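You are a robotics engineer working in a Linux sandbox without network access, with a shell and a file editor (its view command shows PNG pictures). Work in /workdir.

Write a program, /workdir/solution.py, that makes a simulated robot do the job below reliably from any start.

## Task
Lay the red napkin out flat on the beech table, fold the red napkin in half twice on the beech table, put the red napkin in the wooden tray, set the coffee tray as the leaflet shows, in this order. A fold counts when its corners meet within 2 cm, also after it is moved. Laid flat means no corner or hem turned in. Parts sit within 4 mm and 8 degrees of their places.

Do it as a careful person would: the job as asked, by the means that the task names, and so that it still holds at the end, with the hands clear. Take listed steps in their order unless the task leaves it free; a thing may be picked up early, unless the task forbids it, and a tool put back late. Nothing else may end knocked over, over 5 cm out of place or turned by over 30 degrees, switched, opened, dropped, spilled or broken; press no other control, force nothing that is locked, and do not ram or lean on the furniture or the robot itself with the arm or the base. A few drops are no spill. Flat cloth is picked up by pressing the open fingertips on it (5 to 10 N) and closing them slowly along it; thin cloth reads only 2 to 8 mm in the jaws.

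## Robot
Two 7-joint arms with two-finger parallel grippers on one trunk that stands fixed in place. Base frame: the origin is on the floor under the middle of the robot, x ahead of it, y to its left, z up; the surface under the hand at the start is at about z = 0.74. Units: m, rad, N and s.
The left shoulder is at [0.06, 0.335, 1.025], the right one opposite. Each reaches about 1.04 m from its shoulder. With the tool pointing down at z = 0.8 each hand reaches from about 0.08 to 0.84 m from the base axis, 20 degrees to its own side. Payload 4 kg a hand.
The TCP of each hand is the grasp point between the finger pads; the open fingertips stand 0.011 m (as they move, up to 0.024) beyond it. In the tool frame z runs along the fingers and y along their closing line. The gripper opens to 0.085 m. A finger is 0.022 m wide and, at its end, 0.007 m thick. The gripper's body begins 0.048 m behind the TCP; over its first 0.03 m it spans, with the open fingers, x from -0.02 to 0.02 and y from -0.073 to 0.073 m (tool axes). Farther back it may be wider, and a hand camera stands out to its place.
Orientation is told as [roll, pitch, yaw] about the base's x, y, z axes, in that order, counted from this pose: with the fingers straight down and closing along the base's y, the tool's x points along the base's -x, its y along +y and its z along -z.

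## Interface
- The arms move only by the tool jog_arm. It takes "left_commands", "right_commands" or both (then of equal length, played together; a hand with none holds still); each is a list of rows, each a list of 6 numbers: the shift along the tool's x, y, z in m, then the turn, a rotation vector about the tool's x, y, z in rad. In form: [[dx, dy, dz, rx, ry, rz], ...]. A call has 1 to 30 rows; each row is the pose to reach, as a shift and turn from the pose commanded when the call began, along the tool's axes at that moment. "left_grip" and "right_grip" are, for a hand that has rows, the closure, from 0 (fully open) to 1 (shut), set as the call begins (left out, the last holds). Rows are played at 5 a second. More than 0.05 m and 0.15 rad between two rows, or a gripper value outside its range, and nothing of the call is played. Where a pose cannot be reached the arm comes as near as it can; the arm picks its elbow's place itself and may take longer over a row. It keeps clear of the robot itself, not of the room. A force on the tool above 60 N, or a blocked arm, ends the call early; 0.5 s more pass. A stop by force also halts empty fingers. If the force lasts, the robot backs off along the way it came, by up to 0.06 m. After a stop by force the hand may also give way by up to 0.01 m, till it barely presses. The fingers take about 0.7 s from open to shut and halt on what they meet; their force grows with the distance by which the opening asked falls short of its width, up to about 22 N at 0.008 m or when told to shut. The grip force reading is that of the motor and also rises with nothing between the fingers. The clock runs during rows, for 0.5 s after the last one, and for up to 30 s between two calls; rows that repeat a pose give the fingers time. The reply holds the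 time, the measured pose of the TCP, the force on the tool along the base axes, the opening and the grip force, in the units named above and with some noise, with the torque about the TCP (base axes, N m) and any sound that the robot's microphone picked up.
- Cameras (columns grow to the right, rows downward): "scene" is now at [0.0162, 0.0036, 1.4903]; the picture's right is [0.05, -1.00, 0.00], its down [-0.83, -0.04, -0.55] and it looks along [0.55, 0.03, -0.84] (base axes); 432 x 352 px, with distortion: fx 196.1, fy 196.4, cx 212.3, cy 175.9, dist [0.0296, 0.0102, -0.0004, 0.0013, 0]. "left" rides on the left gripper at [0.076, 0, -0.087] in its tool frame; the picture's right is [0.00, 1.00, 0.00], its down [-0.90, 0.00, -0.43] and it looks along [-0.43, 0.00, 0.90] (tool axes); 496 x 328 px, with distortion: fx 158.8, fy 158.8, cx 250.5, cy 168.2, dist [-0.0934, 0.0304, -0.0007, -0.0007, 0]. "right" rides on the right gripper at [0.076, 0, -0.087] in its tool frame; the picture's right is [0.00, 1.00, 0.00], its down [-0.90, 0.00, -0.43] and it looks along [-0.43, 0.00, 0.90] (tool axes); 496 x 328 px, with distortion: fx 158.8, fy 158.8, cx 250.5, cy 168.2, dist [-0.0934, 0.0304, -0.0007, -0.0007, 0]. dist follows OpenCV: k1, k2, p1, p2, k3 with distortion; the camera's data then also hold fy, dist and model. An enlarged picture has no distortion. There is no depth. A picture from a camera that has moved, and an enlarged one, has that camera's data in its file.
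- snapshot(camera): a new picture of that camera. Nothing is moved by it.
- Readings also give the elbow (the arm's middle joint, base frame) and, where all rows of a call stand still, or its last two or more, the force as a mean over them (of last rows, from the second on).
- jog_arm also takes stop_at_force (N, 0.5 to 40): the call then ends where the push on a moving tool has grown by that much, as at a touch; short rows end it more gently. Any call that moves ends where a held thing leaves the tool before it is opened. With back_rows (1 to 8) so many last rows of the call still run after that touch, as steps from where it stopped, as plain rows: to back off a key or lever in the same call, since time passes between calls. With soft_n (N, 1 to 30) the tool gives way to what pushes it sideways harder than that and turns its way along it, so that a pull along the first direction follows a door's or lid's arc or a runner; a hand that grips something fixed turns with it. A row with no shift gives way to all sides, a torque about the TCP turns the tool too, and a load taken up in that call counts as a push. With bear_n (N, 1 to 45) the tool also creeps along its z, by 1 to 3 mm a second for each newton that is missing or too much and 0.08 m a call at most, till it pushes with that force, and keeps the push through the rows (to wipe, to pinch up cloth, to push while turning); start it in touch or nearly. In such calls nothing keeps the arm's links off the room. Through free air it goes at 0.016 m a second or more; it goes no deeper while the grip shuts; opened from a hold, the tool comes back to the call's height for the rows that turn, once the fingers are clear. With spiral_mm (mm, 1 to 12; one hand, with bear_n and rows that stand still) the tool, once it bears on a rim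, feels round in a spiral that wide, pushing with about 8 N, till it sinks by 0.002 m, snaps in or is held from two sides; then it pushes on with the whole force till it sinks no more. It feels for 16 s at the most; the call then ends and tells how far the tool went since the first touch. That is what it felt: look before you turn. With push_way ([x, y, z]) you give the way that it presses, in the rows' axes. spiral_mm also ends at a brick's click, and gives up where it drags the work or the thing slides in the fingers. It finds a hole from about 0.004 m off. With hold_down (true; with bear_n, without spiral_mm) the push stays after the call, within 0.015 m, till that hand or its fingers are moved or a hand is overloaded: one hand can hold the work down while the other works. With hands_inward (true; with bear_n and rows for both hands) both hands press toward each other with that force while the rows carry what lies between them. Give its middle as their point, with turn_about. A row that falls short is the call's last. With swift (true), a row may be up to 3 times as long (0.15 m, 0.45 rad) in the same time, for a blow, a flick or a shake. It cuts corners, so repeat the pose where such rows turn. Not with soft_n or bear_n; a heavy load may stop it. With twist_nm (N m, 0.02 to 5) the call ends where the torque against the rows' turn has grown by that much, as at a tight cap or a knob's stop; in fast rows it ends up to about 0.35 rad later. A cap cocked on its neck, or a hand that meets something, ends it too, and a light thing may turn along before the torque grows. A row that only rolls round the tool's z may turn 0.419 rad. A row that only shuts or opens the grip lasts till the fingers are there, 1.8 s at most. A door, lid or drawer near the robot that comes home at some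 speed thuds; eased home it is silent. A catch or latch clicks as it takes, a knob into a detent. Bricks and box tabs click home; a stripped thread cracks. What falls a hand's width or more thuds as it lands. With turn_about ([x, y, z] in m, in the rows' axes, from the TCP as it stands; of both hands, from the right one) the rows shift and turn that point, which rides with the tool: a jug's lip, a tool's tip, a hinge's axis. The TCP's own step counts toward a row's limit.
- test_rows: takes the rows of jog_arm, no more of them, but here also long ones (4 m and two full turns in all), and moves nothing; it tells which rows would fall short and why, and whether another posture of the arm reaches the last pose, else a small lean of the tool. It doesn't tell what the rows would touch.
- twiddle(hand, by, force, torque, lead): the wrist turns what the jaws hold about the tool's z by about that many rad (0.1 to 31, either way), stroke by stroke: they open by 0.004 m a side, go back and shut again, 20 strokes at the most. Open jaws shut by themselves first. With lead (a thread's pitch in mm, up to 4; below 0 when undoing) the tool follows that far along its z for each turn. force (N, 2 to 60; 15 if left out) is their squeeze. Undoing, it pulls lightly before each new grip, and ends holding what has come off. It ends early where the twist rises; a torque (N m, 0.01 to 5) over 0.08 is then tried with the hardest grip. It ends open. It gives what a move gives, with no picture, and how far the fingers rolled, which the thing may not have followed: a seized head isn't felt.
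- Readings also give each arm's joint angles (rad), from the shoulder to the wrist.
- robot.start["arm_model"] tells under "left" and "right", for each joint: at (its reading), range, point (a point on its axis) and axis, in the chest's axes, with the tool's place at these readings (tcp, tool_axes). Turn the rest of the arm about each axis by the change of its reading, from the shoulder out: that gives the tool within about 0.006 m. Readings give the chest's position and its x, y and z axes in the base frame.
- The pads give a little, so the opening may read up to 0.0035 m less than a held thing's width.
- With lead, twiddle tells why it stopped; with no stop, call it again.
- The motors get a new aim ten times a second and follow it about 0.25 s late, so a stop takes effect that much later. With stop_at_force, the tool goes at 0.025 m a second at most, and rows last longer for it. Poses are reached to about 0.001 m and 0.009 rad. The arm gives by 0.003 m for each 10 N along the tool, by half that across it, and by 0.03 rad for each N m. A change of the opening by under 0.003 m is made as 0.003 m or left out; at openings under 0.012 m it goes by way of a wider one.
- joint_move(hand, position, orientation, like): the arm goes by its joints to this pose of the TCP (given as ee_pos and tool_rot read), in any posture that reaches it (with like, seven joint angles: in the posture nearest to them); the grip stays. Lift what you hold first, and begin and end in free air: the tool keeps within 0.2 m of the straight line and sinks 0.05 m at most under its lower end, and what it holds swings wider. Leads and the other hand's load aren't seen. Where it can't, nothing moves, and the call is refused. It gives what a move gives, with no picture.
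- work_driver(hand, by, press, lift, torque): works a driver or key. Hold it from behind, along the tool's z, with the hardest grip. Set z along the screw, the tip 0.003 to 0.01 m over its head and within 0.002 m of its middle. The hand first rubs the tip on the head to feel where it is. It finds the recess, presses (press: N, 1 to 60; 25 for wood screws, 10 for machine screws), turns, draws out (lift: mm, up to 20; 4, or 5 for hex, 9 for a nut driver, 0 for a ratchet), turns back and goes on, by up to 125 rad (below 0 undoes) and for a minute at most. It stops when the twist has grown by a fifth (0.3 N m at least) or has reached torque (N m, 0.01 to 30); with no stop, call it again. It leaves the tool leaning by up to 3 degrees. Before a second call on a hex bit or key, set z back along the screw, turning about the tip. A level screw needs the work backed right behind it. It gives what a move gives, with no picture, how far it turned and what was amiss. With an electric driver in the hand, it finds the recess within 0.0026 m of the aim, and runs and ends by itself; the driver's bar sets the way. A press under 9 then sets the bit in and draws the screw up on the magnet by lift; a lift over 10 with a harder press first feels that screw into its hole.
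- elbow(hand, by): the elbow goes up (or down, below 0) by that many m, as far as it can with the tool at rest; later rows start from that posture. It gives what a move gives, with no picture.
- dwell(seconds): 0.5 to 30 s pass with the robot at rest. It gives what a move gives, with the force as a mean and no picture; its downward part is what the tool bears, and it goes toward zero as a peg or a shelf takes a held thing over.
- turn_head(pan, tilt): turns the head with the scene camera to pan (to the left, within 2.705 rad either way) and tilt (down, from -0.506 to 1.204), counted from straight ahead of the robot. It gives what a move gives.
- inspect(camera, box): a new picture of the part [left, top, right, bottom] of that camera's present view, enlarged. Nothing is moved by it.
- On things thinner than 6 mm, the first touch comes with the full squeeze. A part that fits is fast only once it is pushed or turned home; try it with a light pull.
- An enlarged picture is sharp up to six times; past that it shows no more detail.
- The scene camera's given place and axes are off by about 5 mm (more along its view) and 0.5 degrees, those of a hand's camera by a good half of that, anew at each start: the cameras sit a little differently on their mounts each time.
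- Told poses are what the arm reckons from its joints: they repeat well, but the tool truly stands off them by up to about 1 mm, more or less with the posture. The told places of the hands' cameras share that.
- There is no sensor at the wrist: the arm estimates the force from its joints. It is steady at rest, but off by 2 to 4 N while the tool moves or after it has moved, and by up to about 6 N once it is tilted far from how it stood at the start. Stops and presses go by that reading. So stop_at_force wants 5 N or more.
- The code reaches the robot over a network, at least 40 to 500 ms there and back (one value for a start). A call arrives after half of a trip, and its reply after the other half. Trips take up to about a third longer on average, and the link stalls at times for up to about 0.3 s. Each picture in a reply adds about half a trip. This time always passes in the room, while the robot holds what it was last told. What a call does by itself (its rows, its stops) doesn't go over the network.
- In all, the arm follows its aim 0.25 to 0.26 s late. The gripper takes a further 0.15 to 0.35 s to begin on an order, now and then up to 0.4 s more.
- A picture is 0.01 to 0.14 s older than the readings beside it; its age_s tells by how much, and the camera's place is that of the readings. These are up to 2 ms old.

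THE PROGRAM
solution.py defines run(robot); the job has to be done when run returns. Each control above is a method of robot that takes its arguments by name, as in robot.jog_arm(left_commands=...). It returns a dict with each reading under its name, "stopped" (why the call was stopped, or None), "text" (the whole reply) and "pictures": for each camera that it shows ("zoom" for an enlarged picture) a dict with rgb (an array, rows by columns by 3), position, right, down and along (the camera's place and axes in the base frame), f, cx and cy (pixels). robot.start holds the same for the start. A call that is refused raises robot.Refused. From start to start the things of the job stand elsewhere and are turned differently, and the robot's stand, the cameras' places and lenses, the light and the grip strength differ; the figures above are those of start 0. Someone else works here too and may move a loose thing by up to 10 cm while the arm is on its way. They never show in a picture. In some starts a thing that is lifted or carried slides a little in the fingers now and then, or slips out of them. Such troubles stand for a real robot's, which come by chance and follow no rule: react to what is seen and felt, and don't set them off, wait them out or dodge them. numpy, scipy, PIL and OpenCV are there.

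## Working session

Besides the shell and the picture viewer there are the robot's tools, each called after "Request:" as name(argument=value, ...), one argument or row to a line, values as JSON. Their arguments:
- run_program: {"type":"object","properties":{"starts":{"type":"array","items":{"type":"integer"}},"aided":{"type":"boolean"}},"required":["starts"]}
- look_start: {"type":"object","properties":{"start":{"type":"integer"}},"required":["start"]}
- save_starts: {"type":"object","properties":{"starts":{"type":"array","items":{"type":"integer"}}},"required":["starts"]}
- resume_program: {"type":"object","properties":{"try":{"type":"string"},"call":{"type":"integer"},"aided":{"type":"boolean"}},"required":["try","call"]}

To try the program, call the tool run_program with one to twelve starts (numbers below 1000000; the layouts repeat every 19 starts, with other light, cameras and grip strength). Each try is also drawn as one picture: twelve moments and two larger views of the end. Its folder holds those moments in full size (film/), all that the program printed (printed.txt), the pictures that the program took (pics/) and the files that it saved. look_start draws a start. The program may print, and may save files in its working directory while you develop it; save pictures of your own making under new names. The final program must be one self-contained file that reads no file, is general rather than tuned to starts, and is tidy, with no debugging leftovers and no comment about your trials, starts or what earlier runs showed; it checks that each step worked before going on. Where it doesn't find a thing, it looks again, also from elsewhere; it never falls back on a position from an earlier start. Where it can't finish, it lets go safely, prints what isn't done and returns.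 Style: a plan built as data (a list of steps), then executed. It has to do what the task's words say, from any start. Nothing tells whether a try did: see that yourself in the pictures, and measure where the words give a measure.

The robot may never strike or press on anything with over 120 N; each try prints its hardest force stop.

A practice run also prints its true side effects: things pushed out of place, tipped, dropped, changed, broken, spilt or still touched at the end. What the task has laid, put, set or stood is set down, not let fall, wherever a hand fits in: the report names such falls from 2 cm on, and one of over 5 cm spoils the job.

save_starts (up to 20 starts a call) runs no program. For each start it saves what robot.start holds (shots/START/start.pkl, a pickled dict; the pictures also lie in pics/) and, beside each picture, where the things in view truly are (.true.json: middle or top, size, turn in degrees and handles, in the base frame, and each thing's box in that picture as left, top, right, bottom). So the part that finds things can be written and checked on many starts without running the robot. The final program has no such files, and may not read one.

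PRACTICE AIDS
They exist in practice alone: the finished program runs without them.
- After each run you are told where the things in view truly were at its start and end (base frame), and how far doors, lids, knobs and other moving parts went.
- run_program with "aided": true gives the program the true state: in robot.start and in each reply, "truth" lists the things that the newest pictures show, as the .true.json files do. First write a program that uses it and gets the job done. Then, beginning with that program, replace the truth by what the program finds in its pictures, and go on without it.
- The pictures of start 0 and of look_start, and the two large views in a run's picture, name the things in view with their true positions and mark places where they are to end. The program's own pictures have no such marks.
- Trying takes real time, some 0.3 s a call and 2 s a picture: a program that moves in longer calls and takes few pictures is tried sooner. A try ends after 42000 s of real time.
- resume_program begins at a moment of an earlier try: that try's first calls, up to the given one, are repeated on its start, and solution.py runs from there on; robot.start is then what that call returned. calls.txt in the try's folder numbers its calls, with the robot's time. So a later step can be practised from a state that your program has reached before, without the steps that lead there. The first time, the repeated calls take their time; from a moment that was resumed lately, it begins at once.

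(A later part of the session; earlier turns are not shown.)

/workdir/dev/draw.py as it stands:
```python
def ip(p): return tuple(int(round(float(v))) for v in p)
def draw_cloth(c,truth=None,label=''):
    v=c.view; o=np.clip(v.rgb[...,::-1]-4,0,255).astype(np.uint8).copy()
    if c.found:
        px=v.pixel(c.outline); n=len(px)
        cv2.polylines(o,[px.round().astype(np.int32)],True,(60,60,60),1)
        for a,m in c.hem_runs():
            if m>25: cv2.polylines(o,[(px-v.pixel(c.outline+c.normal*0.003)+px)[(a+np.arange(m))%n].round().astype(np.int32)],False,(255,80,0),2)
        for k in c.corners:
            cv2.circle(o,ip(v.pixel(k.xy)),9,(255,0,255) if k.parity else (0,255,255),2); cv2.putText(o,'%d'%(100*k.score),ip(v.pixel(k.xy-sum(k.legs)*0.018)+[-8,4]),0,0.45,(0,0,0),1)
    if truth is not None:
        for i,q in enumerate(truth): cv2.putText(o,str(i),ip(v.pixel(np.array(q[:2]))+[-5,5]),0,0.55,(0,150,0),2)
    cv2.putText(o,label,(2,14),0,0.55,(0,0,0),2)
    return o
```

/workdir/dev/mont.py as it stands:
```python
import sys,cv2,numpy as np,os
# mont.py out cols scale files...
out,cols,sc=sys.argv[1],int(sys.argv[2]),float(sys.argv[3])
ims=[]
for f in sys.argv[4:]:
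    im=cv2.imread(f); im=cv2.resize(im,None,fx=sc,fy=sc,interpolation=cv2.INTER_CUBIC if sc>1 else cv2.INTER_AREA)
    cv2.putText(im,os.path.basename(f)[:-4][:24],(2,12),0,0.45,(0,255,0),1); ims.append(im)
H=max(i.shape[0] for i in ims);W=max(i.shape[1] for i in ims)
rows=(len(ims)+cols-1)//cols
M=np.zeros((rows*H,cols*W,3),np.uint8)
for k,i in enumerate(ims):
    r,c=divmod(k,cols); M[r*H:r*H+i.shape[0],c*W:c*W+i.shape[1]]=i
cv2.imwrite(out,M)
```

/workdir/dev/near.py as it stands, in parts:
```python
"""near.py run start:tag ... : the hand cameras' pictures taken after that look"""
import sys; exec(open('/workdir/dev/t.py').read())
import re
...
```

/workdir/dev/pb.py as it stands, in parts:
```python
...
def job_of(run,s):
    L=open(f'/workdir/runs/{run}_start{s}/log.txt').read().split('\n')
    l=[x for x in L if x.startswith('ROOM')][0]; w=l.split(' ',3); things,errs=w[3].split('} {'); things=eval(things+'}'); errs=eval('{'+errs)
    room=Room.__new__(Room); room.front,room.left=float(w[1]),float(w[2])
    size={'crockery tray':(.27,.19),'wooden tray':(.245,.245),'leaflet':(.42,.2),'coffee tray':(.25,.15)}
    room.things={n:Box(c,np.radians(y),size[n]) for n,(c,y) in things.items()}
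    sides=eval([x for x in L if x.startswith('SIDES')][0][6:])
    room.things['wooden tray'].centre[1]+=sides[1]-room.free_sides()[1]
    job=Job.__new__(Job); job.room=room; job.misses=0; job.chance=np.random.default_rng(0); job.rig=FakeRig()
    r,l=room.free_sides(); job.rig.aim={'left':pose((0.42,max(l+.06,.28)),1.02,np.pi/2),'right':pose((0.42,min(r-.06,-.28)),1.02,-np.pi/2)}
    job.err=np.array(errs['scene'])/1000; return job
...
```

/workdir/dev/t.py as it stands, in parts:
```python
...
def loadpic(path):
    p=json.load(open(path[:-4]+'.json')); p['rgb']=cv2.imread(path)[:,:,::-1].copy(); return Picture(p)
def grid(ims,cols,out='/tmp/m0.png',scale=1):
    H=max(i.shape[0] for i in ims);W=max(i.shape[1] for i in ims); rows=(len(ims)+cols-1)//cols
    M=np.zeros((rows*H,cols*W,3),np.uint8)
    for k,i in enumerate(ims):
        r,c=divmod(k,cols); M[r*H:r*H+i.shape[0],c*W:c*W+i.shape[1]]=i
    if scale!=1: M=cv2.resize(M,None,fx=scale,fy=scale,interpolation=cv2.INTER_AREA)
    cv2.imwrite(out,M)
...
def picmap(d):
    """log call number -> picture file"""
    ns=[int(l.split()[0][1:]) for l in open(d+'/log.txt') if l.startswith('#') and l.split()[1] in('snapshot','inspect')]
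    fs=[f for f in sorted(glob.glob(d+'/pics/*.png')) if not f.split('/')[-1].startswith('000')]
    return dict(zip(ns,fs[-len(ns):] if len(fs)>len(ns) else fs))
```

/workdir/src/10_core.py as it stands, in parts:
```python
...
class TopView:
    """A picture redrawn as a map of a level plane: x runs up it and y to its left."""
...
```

View /tmp/m0.png

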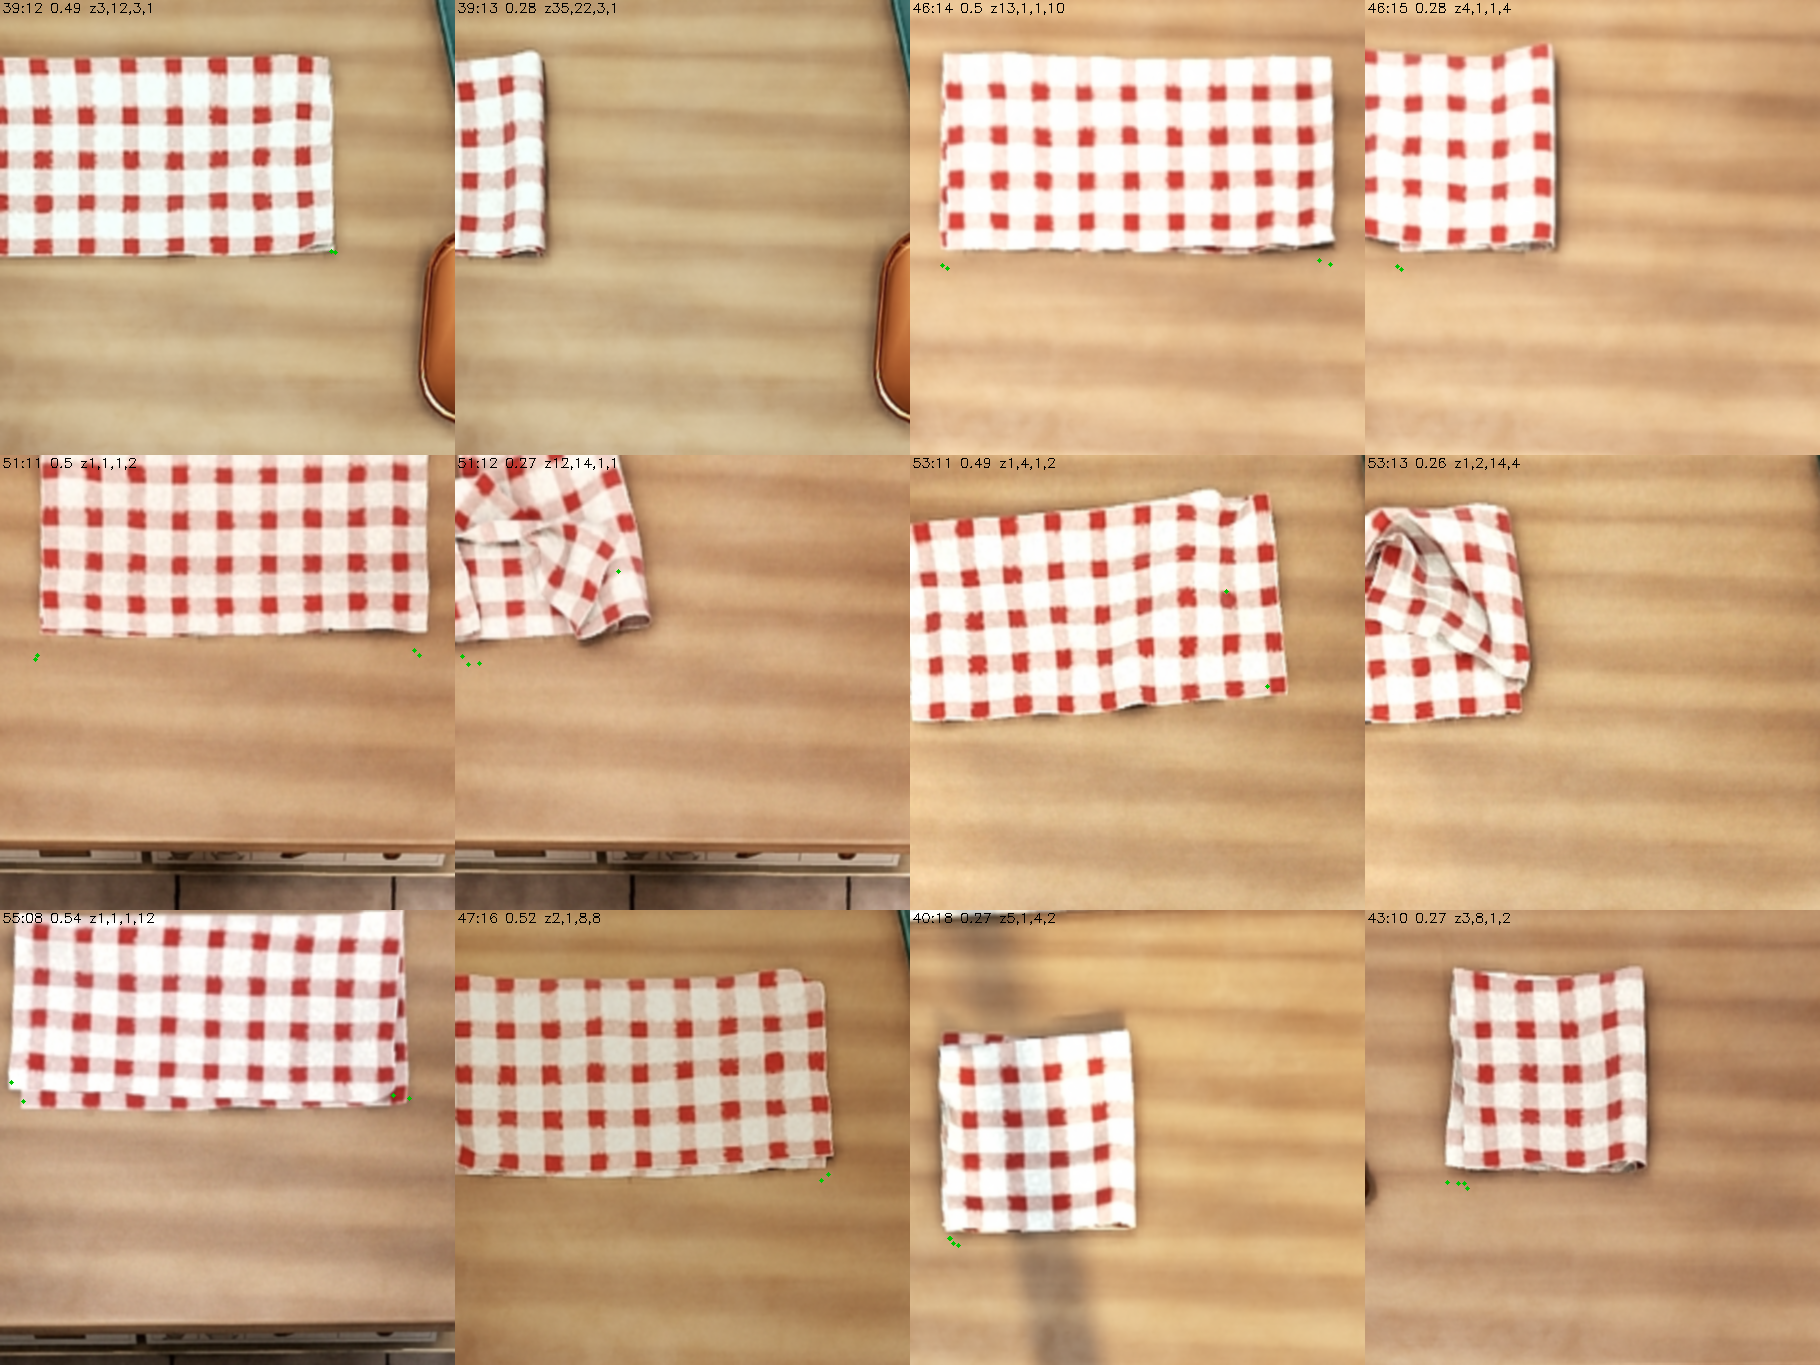

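```bash
cd /workdir; cat dev/t.py | head -40; for s in 39 46 51 40 43 53; do echo == $s; awk '/^PRINT.*fold the napkin in half$/{f=1} f&&/^PRINT.*again/{exit} f' runs/033_start$s/log.txt | grep -vE "^(LOOK|TRUE)" | sed -E "s/q\[.*//; s/'//g" | cut -c1-150 | sed -n '3,22p'; done | head -90
```

```text
import sys,json,glob,pickle,os,importlib.util,time
import numpy as np,cv2
def build(*parts):
    ns={}
    exec(compile(''.join(open(f).read() for f in sorted(glob.glob('/workdir/src/*.py'))),'sol','exec'),ns); return ns
globals().update(build())
def loadpic(path):
    p=json.load(open(path[:-4]+'.json')); p['rgb']=cv2.imread(path)[:,:,::-1].copy(); return Picture(p)
def grid(ims,cols,out='/tmp/m0.png',scale=1):
    H=max(i.shape[0] for i in ims);W=max(i.shape[1] for i in ims); rows=(len(ims)+cols-1)//cols
    M=np.zeros((rows*H,cols*W,3),np.uint8)
    for k,i in enumerate(ims):
        r,c=divmod(k,cols); M[r*H:r*H+i.shape[0],c*W:c*W+i.shape[1]]=i
    if scale!=1: M=cv2.resize(M,None,fx=scale,fy=scale,interpolation=cv2.INTER_AREA)
    cv2.imwrite(out,M)
exec(open('/workdir/dev/draw.py').read())
def picmap(d):
    """log call number -> picture file"""
    ns=[int(l.split()[0][1:]) for l in open(d+'/log.txt') if l.startswith('#') and l.split()[1] in('snapshot','inspect')]
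    fs=[f for f in sorted(glob.glob(d+'/pics/*.png')) if not f.split('/')[-1].startswith('000')]
    return dict(zip(ns,fs[-len(ns):] if len(fs)>len(ns) else fs))
== 39
TAKE {left: (fold,[.446,-.057],180,.054)}
#132 jog_ 10 {swift: True,left_grip: 0.36} t 261.9  L [.445,-.058,.862] [-.05,0,-3.13] F[-1.0,0,-1.0] gap 0.0538 
#133 snapshot left
  like 0.97
NEAR True {left: [-5.0,-1.0]}
#134 jog_ 5 {} t 264.1  L [.44,-.059,.762] [-.05,0,-3.13] F[0,0,.0] gap 0.0538 
#135 jog_ 5 {bear_n: 8} t 265.9  L [.44,-.061,.761] [-.04,0,-3.14] F[-2.0,0,7.0] gap 0.0554 
#136 jog_ 3 {bear_n: 8,left_grip: 0.58} t 267.4  L [.44,-.056,.764] [-.03,0,-3.14] F[-1.0,-5.0,9.0] gap 0.0371 
#137 jog_ 3 {bear_n: 8,left_grip: 0.79} t 269.4  L [.44,-.043,.765] [-.05,0,-3.13] F[-2.0,-1.0,10.0] gap 0.0179 
#138 jog_ 3 {bear_n: 8,left_grip: 1.0} t 271.0  L [.44,-.034,.765] [-.05,0,-3.13] F[-2.0,-1.0,9.0] gap 0.0027 
#139 jog_ 16 {} t 275.1  L [.438,.194,.77] [.85,0,-3.14] F[-2.0,-2.0,-.0] gap 0.0027 
#140 jog_ 6 {swift: True,right_grip: 0.0} t 277.6  R [.439,.056,1.029] [0,0,-1.56] F[-1.0,1.0,1.0] gap 0.085 
#141 inspect right
SHORT 19.6
#142 jog_ 3 {} t 279.4  L [.438,.214,.77] [.85,-.01,-3.14] F[-2.0,-2.0,-.0] gap 0.0027 
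#143 inspect right
SHORT 18.2
#144 jog_ 3 {} t 281.3  L [.438,.232,.77] [.85,-.01,-3.14] F[-3.0,-3.0,-2.0] gap 0.0027 
#145 inspect right
SHORT 23.4
== 46
TAKE {left: (fold,[.427,-.132],179,.054)}
#158 jog_ 10 {swift: True,left_grip: 0.36} t 317.1  L [.426,-.133,.866] [-.05,0,3.13] F[0,-1.0,1.0] gap 0.0539 
#159 snapshot left
  like 0.95
NEAR True {left: [1.0,4.0]}
#160 jog_ 5 {} t 319.2  L [.428,-.129,.766] [-.05,0,3.13] F[0,-1.0,1.0] gap 0.0539 
#161 jog_ 5 {bear_n: 8} t 320.9  L [.428,-.13,.761] [-.04,0,3.13] F[-1.0,-1.0,6.0] gap 0.0543 
#162 jog_ 3 {bear_n: 8,left_grip: 0.58} t 322.3  L [.428,-.125,.764] [-.04,0,3.12] F[-1.0,-6.0,8.0] gap 0.0348 
#163 jog_ 3 {bear_n: 8,left_grip: 0.79} t 324.1  L [.429,-.112,.765] [-.04,0,3.13] F[0,-1.0,9.0] gap 0.0176 
#164 jog_ 3 {bear_n: 8,left_grip: 1.0} t 325.5  L [.429,-.105,.765] [-.04,0,3.12] F[-2.0,-4.0,9.0] gap 0.0024 
#165 jog_ 17 {} t 329.6  L [.431,.131,.77] [.85,0,3.13] F[0,-2.0,-.0] gap 0.0024 
#166 jog_ 6 {swift: True,right_grip: 0.0} t 331.9  R [.43,-.011,1.031] [0,0,-1.59] F[-1.0,-1.0,1.0] gap 0.0851 
#167 inspect right
SHORT 11.5
#168 jog_ 3 {} t 333.7  L [.431,.143,.77] [.85,0,3.13] F[2.0,-2.0,1.0] gap 0.0024 
#169 inspect right
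SHORT 5.6
#170 jog_ 2 {} t 335.2  L [.432,.149,.77] [.85,0,3.13] F[1.0,-2.0,1.0] gap 0.0024 
#171 inspect right
SHORT 3.8
== 51
TAKE {left: (fold,[.485,-.133],182,.054)}
#115 jog_ 11 {swift: True,left_grip: 0.36} t 214.2  L [.485,-.136,.866] [-.05,0,-3.11] F[0,-3.0,.0] gap 0.0541 
#116 snapshot left
  like 0.98
NEAR True {left: [1.0,6.0]}
#117 jog_ 5 {} t 216.2  L [.486,-.129,.765] [-.05,0,-3.1] F[0,-1.0,.0] gap 0.0541 
#118 jog_ 5 {bear_n: 8} t 217.9  L [.486,-.131,.761] [-.04,0,-3.11] F[1.0,-3.0,7.0] gap 0.0549 
#119 jog_ 3 {bear_n: 8,left_grip: 0.58} t 219.2  L [.486,-.125,.764] [-.03,0,-3.11] F[1.0,-8.0,7.0] gap 0.0369 
#120 jog_ 3 {bear_n: 8,left_grip: 0.79} t 221.0  L [.486,-.113,.765] [-.04,0,-3.11] F[-2.0,-2.0,11.0] gap 0.0164 
#121 jog_ 3 {bear_n: 8,left_grip: 1.0} t 223.1  L [.486,-.105,.765] [-.04,0,-3.11] F[0,-3.0,7.0] gap 0.0096 
#122 jog_ 16 {} t 227.0  L [.476,.125,.77] [.84,0,-3.1] F[3.0,0,-1.0] gap 0.0088 
#123 jog_ 6 {swift: True,right_grip: 0.0} t 229.1  R [.482,-.012,1.026] [0,-.01,-1.53] F[0,-1.0,-1.0] gap 0.0848 
#124 inspect right
SHORT 19.5
#125 jog_ 3 {} t 230.7  L [.475,.144,.77] [.84,0,-3.1] F[0,-3.0,1.0] gap 0.0088 
#126 inspect right
SHORT 25.7
#127 jog_ 4 {} t 232.5  L [.473,.17,.77] [.84,0,-3.1] F[1.0,-2.0,-.0] gap 0.0088 
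#128 inspect right
SHORT 26.6
== 40
TAKE {left: (fold,[.396,-.132],181,.054)}
#181 jog_ 10 {swift: True,left_grip: 0.36} t 334.9  L [.397,-.133,.861] [-.06,0,-3.11] F[0,1.0,-.0] gap 0.054 
#182 snapshot left
  like 0.98
NEAR True {left: [-8.0,1.0]}
#183 jog_ 4 {} t 336.4  L [.388,-.133,.766] [-.05,0,-3.11] F[0,1.0,2.0] gap 0.054 
#184 jog_ 5 {bear_n: 8} t 338.0  L [.389,-.134,.761] [-.04,0,-3.12] F[-1.0,0,8.0] gap 0.0545 
#185 jog_ 3 {bear_n: 8,left_grip: 0.58} t 340.0  L [.389,-.127,.764] [-.04,0,-3.12] F[-1.0,-2.0,10.0] gap 0.0364 
#186 jog_ 3 {bear_n: 8,left_grip: 0.79} t 341.6  L [.389,-.117,.765] [-.05,0,-3.12] F[0,-2.0,8.0] gap 0.0176 
#187 jog_ 3 {bear_n: 8,left_grip: 1.0} t 343.3  L [.389,-.108,.765] [-.04,0,-3.12] F[0,-2.0,9.0] gap 0.0084 
#188 jog_ 16 {} t 347.1  L [.381,.124,.77] [.84,0,-3.12] F[0,0,-1.0] gap 0.0032 
#189 jog_ 6 {swift: True,right_grip: 0.0} t 349.1  R [.386,-.016,1.026] [0,-.01,-1.55] F[0,-2.0,-1.0] gap 0.0853 
#190 inspect right
SHORT 9.4
#191 jog_ 2 {} t 350.3  L [.38,.132,.77] [.84,0,-3.12] F[-1.0,0,.0] gap 0.0032 
#192 inspect right
SHORT 3.0
#193 jog_ 7 {swift: True} t 352.7  R [.42,-.421,1.028] [0,0,-1.57] F[0,0,.0] gap 0.0853 
#194 jog_ 3 {left_grip: 0.71} t 354.1  L [.381,.124,.78] [.84,0,-3.12] F[0,1.0,-1.0] gap 0.0252 
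#195 jog_ 3 {left_grip: 0.41} t 355.3  L [.381,.116,.79] [.84,0,-3.12] F[-1.0,1.0,-1.0] gap 0.0504 
== 43
TAKE {left: (fold,[.43,-.174],180,.054)}
#109 jog_ 11 {swift: True,left_grip: 0.36} t 207.4  L [.429,-.176,.866] [-.05,0,3.13] F[0,1.0,-1.0] gap 0.054 
#110 snapshot left
  like 0.98
NEAR True {left: [-8.0,.0]}
```

```bash
cd /workdir; cat > dev/pg.py <<'E'
import sys; exec(open('/workdir/dev/t.py').read())
# pg.py cols scale run:start:call:x:y ...
cols,sc=int(sys.argv[1]),float(sys.argv[2]); ims=[]
for a in sys.argv[3:]:
    run,s,c,x,y=a.split(':'); P=loadpic(picmap(f'/workdir/runs/{run}_start{s}')[int(c)]); m=np.array([float(x),float(y)])
    v=TopView(P,m-(0.11,0.14),m+(0.11,0.14),0.001/sc); o=np.clip(v.rgb[...,::-1]-4,0,255).astype(np.uint8).copy(); cv2.putText(o,a,(2,12),0,0.45,(0,0,0),1); ims.append(o)
grid(ims,cols)
E
grep -n "inspect right" runs/033_start43/log.txt | head -3; grep -n "inspect right" runs/033_start53/log.txt | head -2
python3 dev/pg.py 4 1.5 033:39:141:.44:.16 033:39:143:.44:.16 033:39:145:.44:.16 033:39:159:.44:.16 033:46:167:.43:.09 033:46:169:.43:.09 033:46:171:.43:.09 033:46:185:.43:.09 033:51:124:.48:.09 033:51:126:.48:.09 033:51:128:.48:.09 033:51:142:.48:.09 033:40:190:.39:.09 033:40:192:.39:.09 033:40:205:.39:.09 033:43:118:.43:.04
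```

```text
180:#118 inspect right
361:#240 inspect right
373:#243 inspect right
219:#137 inspect right
384:#235 inspect right
```

View /tmp/m0.png

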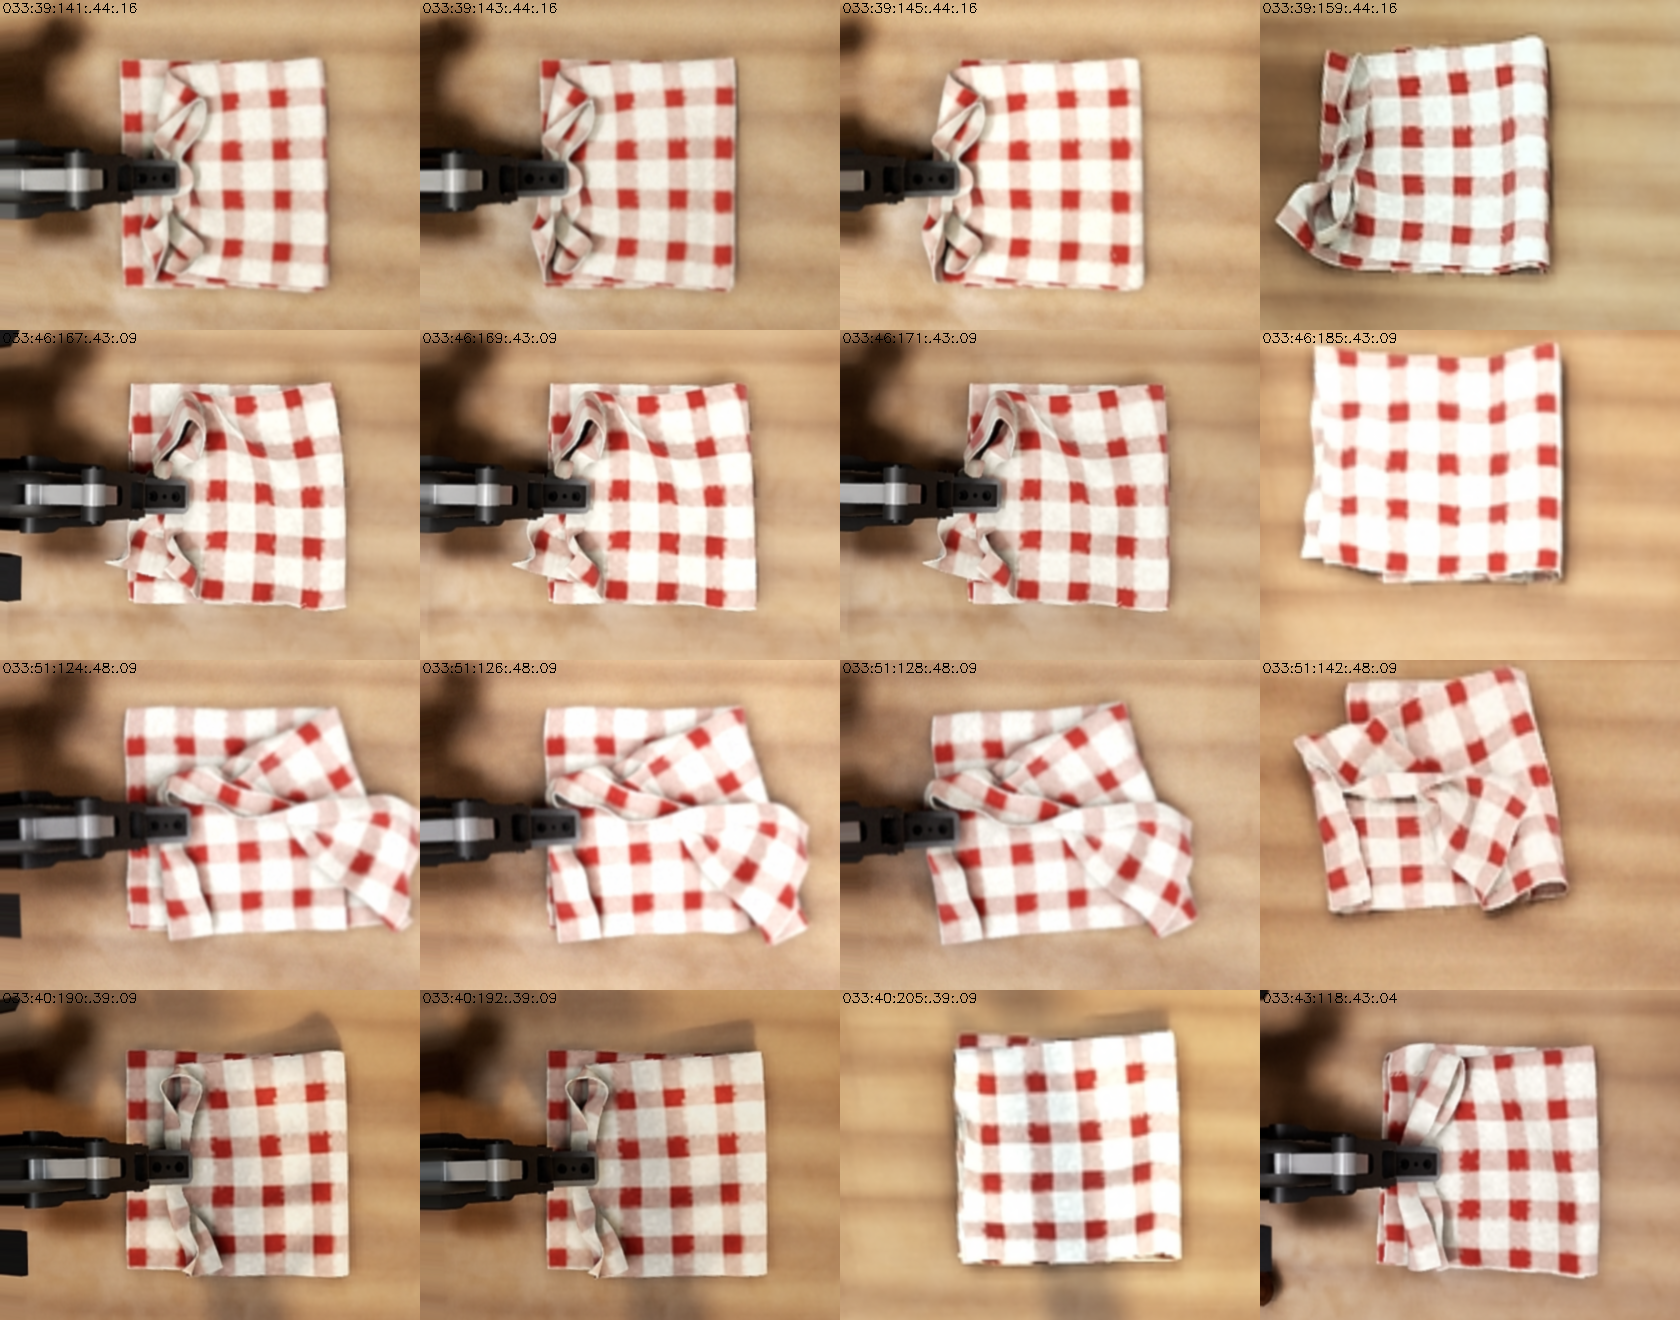

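```bash
cd /workdir; for s in 40 43; do echo == $s; awk '/^PRINT.*done: fold the napkin in half again/{f=1} f&&/^PRINT.*could not/{exit} f' runs/033_start$s/log.txt | grep -vE "^(LOOK|TRUE|INTO)" | sed -E "s/q\[.*//; s/'//g" | cut -c1-150 ; done; for r in 025 026 027 028 029 030 031; do echo == $r; grep -h "^TRUE" runs/${r}_start33/log.txt | sed -E 's/\[\[.*\]\]//' | tr '\n' ';'; echo; done; grep -hE "^(START|MID|END)" runs/033_start39/log.txt runs/033_start44/log.txt;  ls old dev; cat dev/x0.py dev/x1.py
```

```text
== 40
PRINT 371 s,done: fold the napkin in half again
#206 jog_ 2 {swift: True} t 372.5  L [.386,.433,1.058] [0,0,1.57] F[0,1.0,.0] gap 0.0 
#207 snapshot left
#208 jog_ 4 {swift: True} t 374.3  L [.418,.401,1.03] [0,0,1.57] F[-1.0,1.0,1.0] gap 0.0 
#209 inspect scene
TAKE {left: (fold,[.449,.122],91,.054)}
#210 jog_ 7 {swift: True,left_grip: 0.36} t 376.6  L [.45,.123,.866] [.05,0,1.6] F[0,1.0,.0] gap 0.054 
#211 snapshot left
  like 0.94
NEAR True {left: [-9.0,2.0]}
#212 jog_ 5 {} t 378.4  L [.44,.124,.766] [.05,.01,1.6] F[1.0,0,.0] gap 0.054 
#213 jog_ 5 {bear_n: 8} t 380.0  L [.441,.125,.761] [.04,0,1.6] F[1.0,2.0,9.0] gap 0.0545 
#214 jog_ 3 {bear_n: 8,left_grip: 0.58} t 381.9  L [.433,.124,.764] [.05,0,1.6] F[1.0,1.0,8.0] gap 0.0364 
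#215 jog_ 3 {bear_n: 8,left_grip: 0.79} t 383.6  L [.424,.123,.766] [.05,0,1.6] F[4.0,1.0,9.0] gap 0.0172 
#216 jog_ 3 {bear_n: 8,left_grip: 1.0} t 384.8  L [.417,.123,.766] [.04,.01,1.6] F[4.0,0,7.0] gap 0.008 
#217 jog_ 26 {} t 390.6  L [.353,.419,.778] [0,0,2.77] F[0,0,2.0] gap 0.0027 
#218 jog_ 2 {left_grip: 0.81} t 392.2  L [.357,.427,.777] [0,0,2.77] F[0,0,1.0] gap 0.0159 
#219 jog_ 2 {left_grip: 0.62} t 393.7  L [.36,.434,.778] [0,0,2.77] F[1.0,0,-.0] gap 0.032 
#220 jog_ 2 {left_grip: 0.44} t 394.7  L [.363,.442,.778] [0,0,2.77] F[0,0,-.0] gap 0.048 
#221 jog_ 3 {} t 395.9  L [.363,.44,.838] [0,0,2.77] F[0,2.0,-.0] gap 0.048 
#222 jog_ 2 {swift: True,left_grip: 1.0} t 397.4  L [.351,.403,.827] [0,0,2.77] F[1.0,0,2.0] gap 0.0 
#223 jog_ 8 {} t 399.5  L [.368,.448,.777] [0,0,2.77] F[-2.0,0,-.0] gap 0.0 
#224 jog_ 3 {} t 400.7  L [.368,.448,.858] [0,0,2.77] F[-1.0,1.0,-1.0] gap 0.0 
#225 jog_ 4 {swift: True} t 402.7  L [.387,.431,1.06] [0,-.01,1.57] F[0,0,.0] gap 0.0 
#226 snapshot left
#227 inspect left
== 43
PRINT 243 s,done: fold the napkin in half again
#132 jog_ 2 {swift: True} t 244.5  L [.388,.388,1.061] [0,0,1.57] F[0,0,-1.0] gap 0.0 
#133 snapshot left
#134 jog_ 4 {swift: True} t 246.4  L [.42,.399,1.031] [0,0,1.57] F[0,0,-2.0] gap 0.0 
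#135 inspect scene
TAKE {left: (fold,[.492,.085],89,.054)}
#136 jog_ 7 {swift: True,left_grip: 0.36} t 249.1  L [.493,.084,.866] [.05,0,1.55] F[0,0,-1.0] gap 0.0545 
#137 snapshot left
  like 0.94
NEAR True {left: [-10,-1.0]}
#138 jog_ 5 {} t 251.2  L [.483,.084,.766] [.05,0,1.55] F[1.0,0,-.0] gap 0.0545 
#139 jog_ 5 {bear_n: 8} t 252.8  L [.484,.084,.76] [.04,0,1.55] F[1.0,2.0,9.0] gap 0.0552 
#140 jog_ 3 {bear_n: 8,left_grip: 0.58} t 254.1  L [.475,.083,.763] [.05,0,1.56] F[0,1.0,13.0] gap 0.0376 
#141 jog_ 3 {bear_n: 8,left_grip: 0.79} t 255.4  L [.467,.082,.765] [.05,0,1.55] F[0,0,10.0] gap 0.0176 
#142 jog_ 3 {bear_n: 8,left_grip: 1.0} t 256.6  L [.459,.083,.766] [.04,0,1.55] F[2.0,1.0,8.0] gap 0.0072 
#143 jog_ 23 {} t 261.9  L [.375,.382,.776] [0,0,2.34] F[0,0,.0] gap 0.0036 
#144 jog_ 2 {left_grip: 0.81} t 263.6  L [.381,.388,.776] [0,0,2.34] F[-1.0,2.0,-3.0] gap 0.0156 
#145 jog_ 2 {left_grip: 0.62} t 264.7  L [.387,.394,.776] [0,0,2.34] F[-1.0,2.0,-1.0] gap 0.0324 
#146 jog_ 2 {left_grip: 0.44} t 265.7  L [.393,.4,.776] [0,0,2.34] F[-2.0,0,.0] gap 0.0484 
#147 jog_ 3 {} t 267.0  L [.393,.399,.837] [0,0,2.34] F[0,-1.0,-2.0] gap 0.0484 
#148 jog_ 2 {swift: True,left_grip: 1.0} t 268.6  L [.368,.37,.828] [0,0,2.34] F[0,0,-1.0] gap 0.0 
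#149 jog_ 8 {} t 270.8  L [.402,.404,.778] [0,0,2.34] F[0,-1.0,-.0] gap 0.0 
#150 jog_ 3 {} t 272.3  L [.403,.403,.858] [0,0,2.34] F[0,1.0,-1.0] gap 0.0 
#151 jog_ 4 {swift: True} t 274.2  L [.386,.386,1.06] [0,0,1.58] F[0,1.0,-.0] gap 0.0 
#152 snapshot left
#153 inspect left
== 025
TRUE B 0.48 0.761  [1,4,287,287,288,288];TRUE C 0.33 0.846  [1,3,195,196,198,199];TRUE D 0.28 0.775  [1,4,86,87,87,88];TRUE E 0.28 0.777  [1,28,40,41,68,69];TRUE F 0.28 0.755  [2,9,25,27,34,36];TRUE G 0.28 0.755  [2,9,25,27,34,36];TRUE H 0.28 0.755  [2,4,22,23,24,25];
== 026
TRUE D 0.27 0.771  [1,2,78,79,80,81];TRUE D3 0.27 0.779  [1,5,95,96,96,97];TRUE G 0.28 0.763  [1,2,104,105,106,107];TRUE H 0.28 0.763  [1,2,104,105,106,107];TRUE 01 0.28 0.763  [1,2,104,105,106,107];
== 027
TRUE D 0.27 0.772  [1,2,78,79,80,81];TRUE D3 0.24 0.775  [2,3,48,48,50,50];TRUE E 0.24 0.777  [2,2,4,29,31,33];TRUE G 0.27 0.759  [2,4,6,9,12,14];TRUE H 0.27 0.759  [2,4,6,9,12,14];TRUE 01 0.27 0.759  [2,4,6,9,12,14];
== 028
TRUE 01 0.52 0.751  [0,1,295,295,296,296];TRUE page 0.24 0.774  [2,3,53,54,55,56];TRUE 02 0.27 0.756  [1,2,2,8,9,10];TRUE 03 0.27 0.756  [1,2,2,8,9,10];TRUE 04 0.28 0.765  [6,9,13,19,27,32];
== 029
TRUE A 0.23 0.781  [6,6,7,11,12,15];TRUE B 0.21 0.825  [3,7,8,9,13,16];TRUE C 0.25 0.791  [6,7,7,8,14,15];TRUE D 0.27 0.776  [10,11,15,25,26,35];TRUE E 0.27 0.776  [10,11,15,25,26,35];TRUE F 0.28 0.765  [5,8,8,24,27,31];
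== 030
TRUE A 0.23 0.778  [2,2,2,15,16,17];TRUE C 0.23 0.789  [3,3,4,18,21,22];TRUE E 0.26 0.773  [1,5,6,11,12,17];TRUE F 0.27 0.76  [1,11,12,19,19,24];
== 031
TRUE 0 0.27 0.756  [1,2,2,8,9,10];TRUE A 0.22 0.773  [1,2,3,5,6,7];TRUE B 0.21 0.82  [1,3,4,4,7,8];TRUE C 0.22 0.789  [3,3,4,6,6,9];TRUE E 0.26 0.763  [2,3,4,5,5,8];TRUE F 0.26 0.759  [2,3,4,5,5,8];
START 1798704624.9274
MID 1798709401.498928 409.8
END 1798710689.0512824
START 1798704705.5954337
MID 1798709756.3157878 402.8
END 1798710385.6200054
dev:
base.py
cal.pkl
cal.py
cs.py
cyc.py
draw.py
e2.py
e3.py
e4.py
e5.py
e6.py
e7.py
e8body.py
ec.py
fg.py
ik.py
k.py
k2.py
lb.py
lk.py
m.py
mk.sh
mock.py
mont.py
n1.py
near.py
pb.py
pg.py
puck.py
rg.py
show.sh
t.py
tg.py
tops.py
tp.py
tp2.py
tp3.py
v.sh
vis.py
w1.py
wrap.py
wrapc.py
x0.py
x1.py
zs.py

old:
src_021
X=np.array([1.0,0]); Y=np.array([0,1.0])
def C3(): return np.array(TRUTH['red napkin']['own_corners'])
def peek(job,tag,hands=('right',),scene=False):
    rig=job.rig
    for h in hands:
        P=rig.snapshot(h); cv2.imwrite('top_%s%s.png'%(tag,h[0]),cv2.resize(P.rgb[:,60:440,::-1],None,fx=1.3,fy=1.3,interpolation=cv2.INTER_CUBIC))
    if scene or not hands:
        c=np.array(TRUTH['red napkin']['centre']); P=rig.enlarge('scene',c+0.16*np.array([(1,1,0),(1,-1,0),(-1,1,0),(-1,-1,0)])); cv2.imwrite('top_%ss.png'%tag,P.rgb[...,::-1])
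    truth(tag); C=C3(); print(tag,(1000*(C-[0,0,0.74])).round().astype(int).tolist(),'gaps %.1f %.1f'%(1000*rig.gap('left'),1000*rig.gap('right')),apart()[-1])
def setup(robot):
    job=Job(Spy(robot)); log('START',_time.time()); rig=job.rig
    rig.camera_error['left'][:3]=(-.0008,-.0005,.0048); rig.camera_error['right'][:3]=(-.001,.0002,-.0033); rig.camera_error['scene'][:3]=(-.010,0,0)
    room=job.room=Room.__new__(Room); room.front,room.left=0.206,0.546
    room.things={'crockery tray':Box((.528,-.398),np.radians(-76),(.27,.19)),'wooden tray':Box((.376,.39),np.radians(-104),(.245,.245)),'leaflet':Box((.741,-.134),np.radians(-80),(.42,.2)),'coffee tray':Box((.304,-.362),np.radians(-84),(.25,.15))}
    rig.snapshot('scene')
    if 'wooden tray' in TRUTH: room.things['wooden tray'].centre=np.array(TRUTH['wooden tray']['centre'][:2])
    return job
def run(robot):
    job=setup(robot)
    try: body(job)
    except Exception: log(_tb.format_exc()); print(_tb.format_exc()[-400:])
    log('END',_time.time())
def scoop2(job,edge,outward,yaw,lean,force,depth=0.046):
    rig=job.rig; op=depth+0.008
    pinch = Pinch(edge - (depth - op / 2) * outward, yaw, op, lean * outward)
    rig.dash({"left": pinch.tool("left", 0.08)},{'left':op}); peek(job,'0',('left',))
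    rig.move({"left": pinch.tool("left", 0.005)}, speed=0.1)
    rig.stay(["left"], rows=5, bear_n=force)
    for gap in op * np.array([2, 1, 0]) / 3:
        rig.move({"left": shifted(rig.aim["left"], xy=-op / 6 * outward)}, {"left": gap}, speed=0.02, bear_n=force)
    return pinch.spot - op / 2 * outward
def body(job):
    rig=job.rig; h='left'; rig.aim[h][5]=3.12
    tray=job.room.things['wooden tray']; tray.centre=np.array([0.375,0.388]); line=unit(np.pi/2-0.0)
    fwd=turned(line,-np.pi/2)
    tips=scoop2(job,np.array([0.4315,0.128]),fwd,heading(line),LEAN,FORCE); peek(job,'A',(h,))
    straight = heading(tray.centre - tips)
    travel = straight + np.clip(wrap(tray.yaw + np.pi / 4 - straight, np.pi / 2), -0.3, 0.3)
    end, yaw = tray.centre + 0.055 * unit(travel + 0.15), travel + np.pi / 4
    print('travel',travel,end)
    path = [fingertips_at(tips + 0.02 * (line+fwd), 0.78, heading(line) + 0.2)]
    path += [fingertips_at(end - back * unit(travel), z, yaw) for back, z in ((0.2, 0.79),)]
    lead_left(job, path, speed=0.1, spin=0.5, rest=1); peek(job,'B',(h,),True)
    path = [fingertips_at(end - back * unit(travel), z, yaw) for back, z in ((0.1, 0.79), (0.04, 0.775), (0.0, TRAY_FLOOR_Z + 0.011))]
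    lead_left(job, path, speed=0.1, spin=0.5, rest=1); peek(job,'C',(h,))
    outward = unit(yaw - np.pi / 2)
    for gap in (0.016, 0.032, 0.048):
        rig.move({"left": shifted(rig.aim["left"], xy=0.008 * outward)}, {"left": gap}, speed=0.025, go_on=True)
    rig.move({"left": shifted(rig.aim["left"], 0.06)}, speed=0.12, go_on=True); peek(job,'E',(h,))
    iron(job, end + SCOOP_DEPTH * outward, outward, yaw, TRAY_FLOOR_Z); peek(job,'F',(h,))
LEAN,FORCE=0.05,8
```

```bash
cd /workdir; python3 dev/pg.py 4 1.6 033:40:209:.39:.08 033:40:211:.39:.08 033:40:227:.385:.38 033:43:135:.43:.03 033:43:137:.43:.03 033:43:153:.387:.29 2>&1 | tail -3; grep -E "^#(2[0-3][0-9]) (insp|snap)" runs/033_start40/log.txt | tr '\n' ' ';  grep -E "^#(1[3-6][0-9]) (insp|snap)" runs/033_start43/log.txt | tr '\n' ' '
```

```text
#205 inspect scene #207 snapshot left #209 inspect scene #211 snapshot left #226 snapshot left #227 inspect left #229 inspect scene #230 inspect scene #232 snapshot left #233 inspect left #236 snapshot left #131 inspect scene #133 snapshot left #135 inspect scene #137 snapshot left #152 snapshot left #153 inspect left #155 inspect scene #156 inspect scene #158 snapshot left #159 inspect left #161 snapshot left #162 snapshot right 
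```

```bash
cd /workdir; python3 dev/pg.py 3 1.6 033:40:209:.38:.08 033:40:227:.385:.42 033:43:135:.42:.03 033:43:153:.37:.33; cp /tmp/m0.png /tmp/a.png; ls runs/031_start33/top_* runs/029_start33/top_* runs/030_start33/top_* | xargs -n1 basename | tr '\n' ' '; python3 dev/mont.py /tmp/b.png 5 0.7 runs/031_start33/top_{A,B,C,E,F}l.png runs/029_start33/top_{A,B,C,D,F}l.png 2>&1 | tail -1; grep -h "^[A-F0] \|travel" runs/029_start33/printed.txt runs/030_start33/printed.txt runs/031_start33/printed.txt; sed -n '/^def body/,$p' runs/029_start33/solution.py | head -30
```

```text
top_Al.png top_Bl.png top_Cl.png top_Dl.png top_El.png top_Fl.png top_Al.png top_Cl.png top_El.png top_Fl.png top_0l.png top_Al.png top_Bl.png top_Bs.png top_Cl.png top_El.png top_Fl.png A [[278, 114, 38], [284, 113, 9], [290, 124, 1], [289, 117, 2]] gaps 3.3 85.1 15
B [[289, 285, 83], [292, 277, 54], [301, 273, 38], [299, 276, 45]] gaps 2.6 85.1 16
C [[391, 457, 50], [395, 449, 20], [395, 443, 5], [402, 446, 13]] gaps 3.3 85.1 15
D [[424, 468, 20], [417, 460, 6], [395, 447, 6], [406, 449, 10]] gaps 47.9 85.1 35
E [[424, 468, 20], [417, 460, 6], [395, 447, 6], [406, 449, 10]] gaps 47.9 85.1 35
F [[441, 471, 6], [419, 461, 6], [415, 453, 6], [420, 453, 6]] gaps 0.0 85.1 31
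A [[284, 112, 31], [300, 113, 12], [283, 114, 6], [285, 114, 1]] gaps 4.3 85.1 17
C [[392, 452, 43], [399, 431, 26], [395, 452, 18], [395, 449, 12]] gaps 4.0 85.1 22
E [[419, 461, 24], [420, 444, 9], [417, 456, 8], [416, 455, 6]] gaps 47.9 85.1 17
F [[441, 464, 8], [426, 445, 6], [423, 457, 7], [423, 456, 6]] gaps 0.0 85.1 24
0 [[281, 150, 10], [283, 160, 5], [283, 152, 3], [283, 151, 1]] gaps 54.5 85.1 10
A [[280, 156, 11], [277, 160, 6], [279, 154, 3], [279, 153, 1]] gaps 7.9 85.1 7
travel 1.911159008984176 [0.34909798 0.43651892]
B [[332, 196, 5], [328, 198, 2], [334, 193, 2], [335, 193, 1]] gaps 4.3 85.1 8
C [[277, 359, 11], [273, 359, 7], [279, 356, 7], [282, 355, 6]] gaps 4.3 85.1 9
E [[277, 360, 11], [273, 360, 7], [278, 358, 7], [281, 356, 6]] gaps 48.5 85.1 8
F [[277, 360, 12], [273, 360, 7], [278, 358, 7], [281, 356, 6]] gaps 0.0 85.1 8
def body(job):
    rig=job.rig; h='left'; rig.aim[h][5]=3.12
    peek(job,'A',(h,))
    tray=job.room.things['wooden tray']; tray.centre=np.array([0.375,0.388]); line=unit(np.pi/2-0.02); tips=np.array([0.296,0.113])
    straight = heading(tray.centre - tips)
    travel = straight + np.clip(wrap(tray.yaw + np.pi / 4 - straight, np.pi / 2), -0.25, 0.35)
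    end, yaw = tray.centre + 0.055 * unit(travel + 0.15), travel + np.pi / 4
    path = [fingertips_at(tips + 0.03 * line, 0.78, heading(line) + np.pi / 2 - 0.15)]
    path += [fingertips_at(end - back * unit(travel), z, yaw)
             for back, z in ((0.2, 0.79), (0.1, 0.79), (0.04, 0.775), (0.0, TRAY_FLOOR_Z + 0.011))]
    lead_left(job, path[:2], speed=0.1, spin=0.5, rest=1); peek(job,'B',(h,))
    lead_left(job, path[2:], speed=0.1, spin=0.5, rest=1); peek(job,'C',(h,))
    outward = unit(yaw - np.pi / 2)
    for gap in (0.016, 0.032, 0.048):
        rig.move({"left": shifted(rig.aim["left"], xy=0.008 * outward)}, {"left": gap}, speed=0.025, go_on=True)
    peek(job,'D',(h,))
    rig.move({"left": shifted(rig.aim["left"], 0.06)}, speed=0.12, go_on=True); peek(job,'E',(h,))
    iron(job, end + SCOOP_DEPTH * outward, outward, yaw, TRAY_FLOOR_Z); peek(job,'F',(h,))
```

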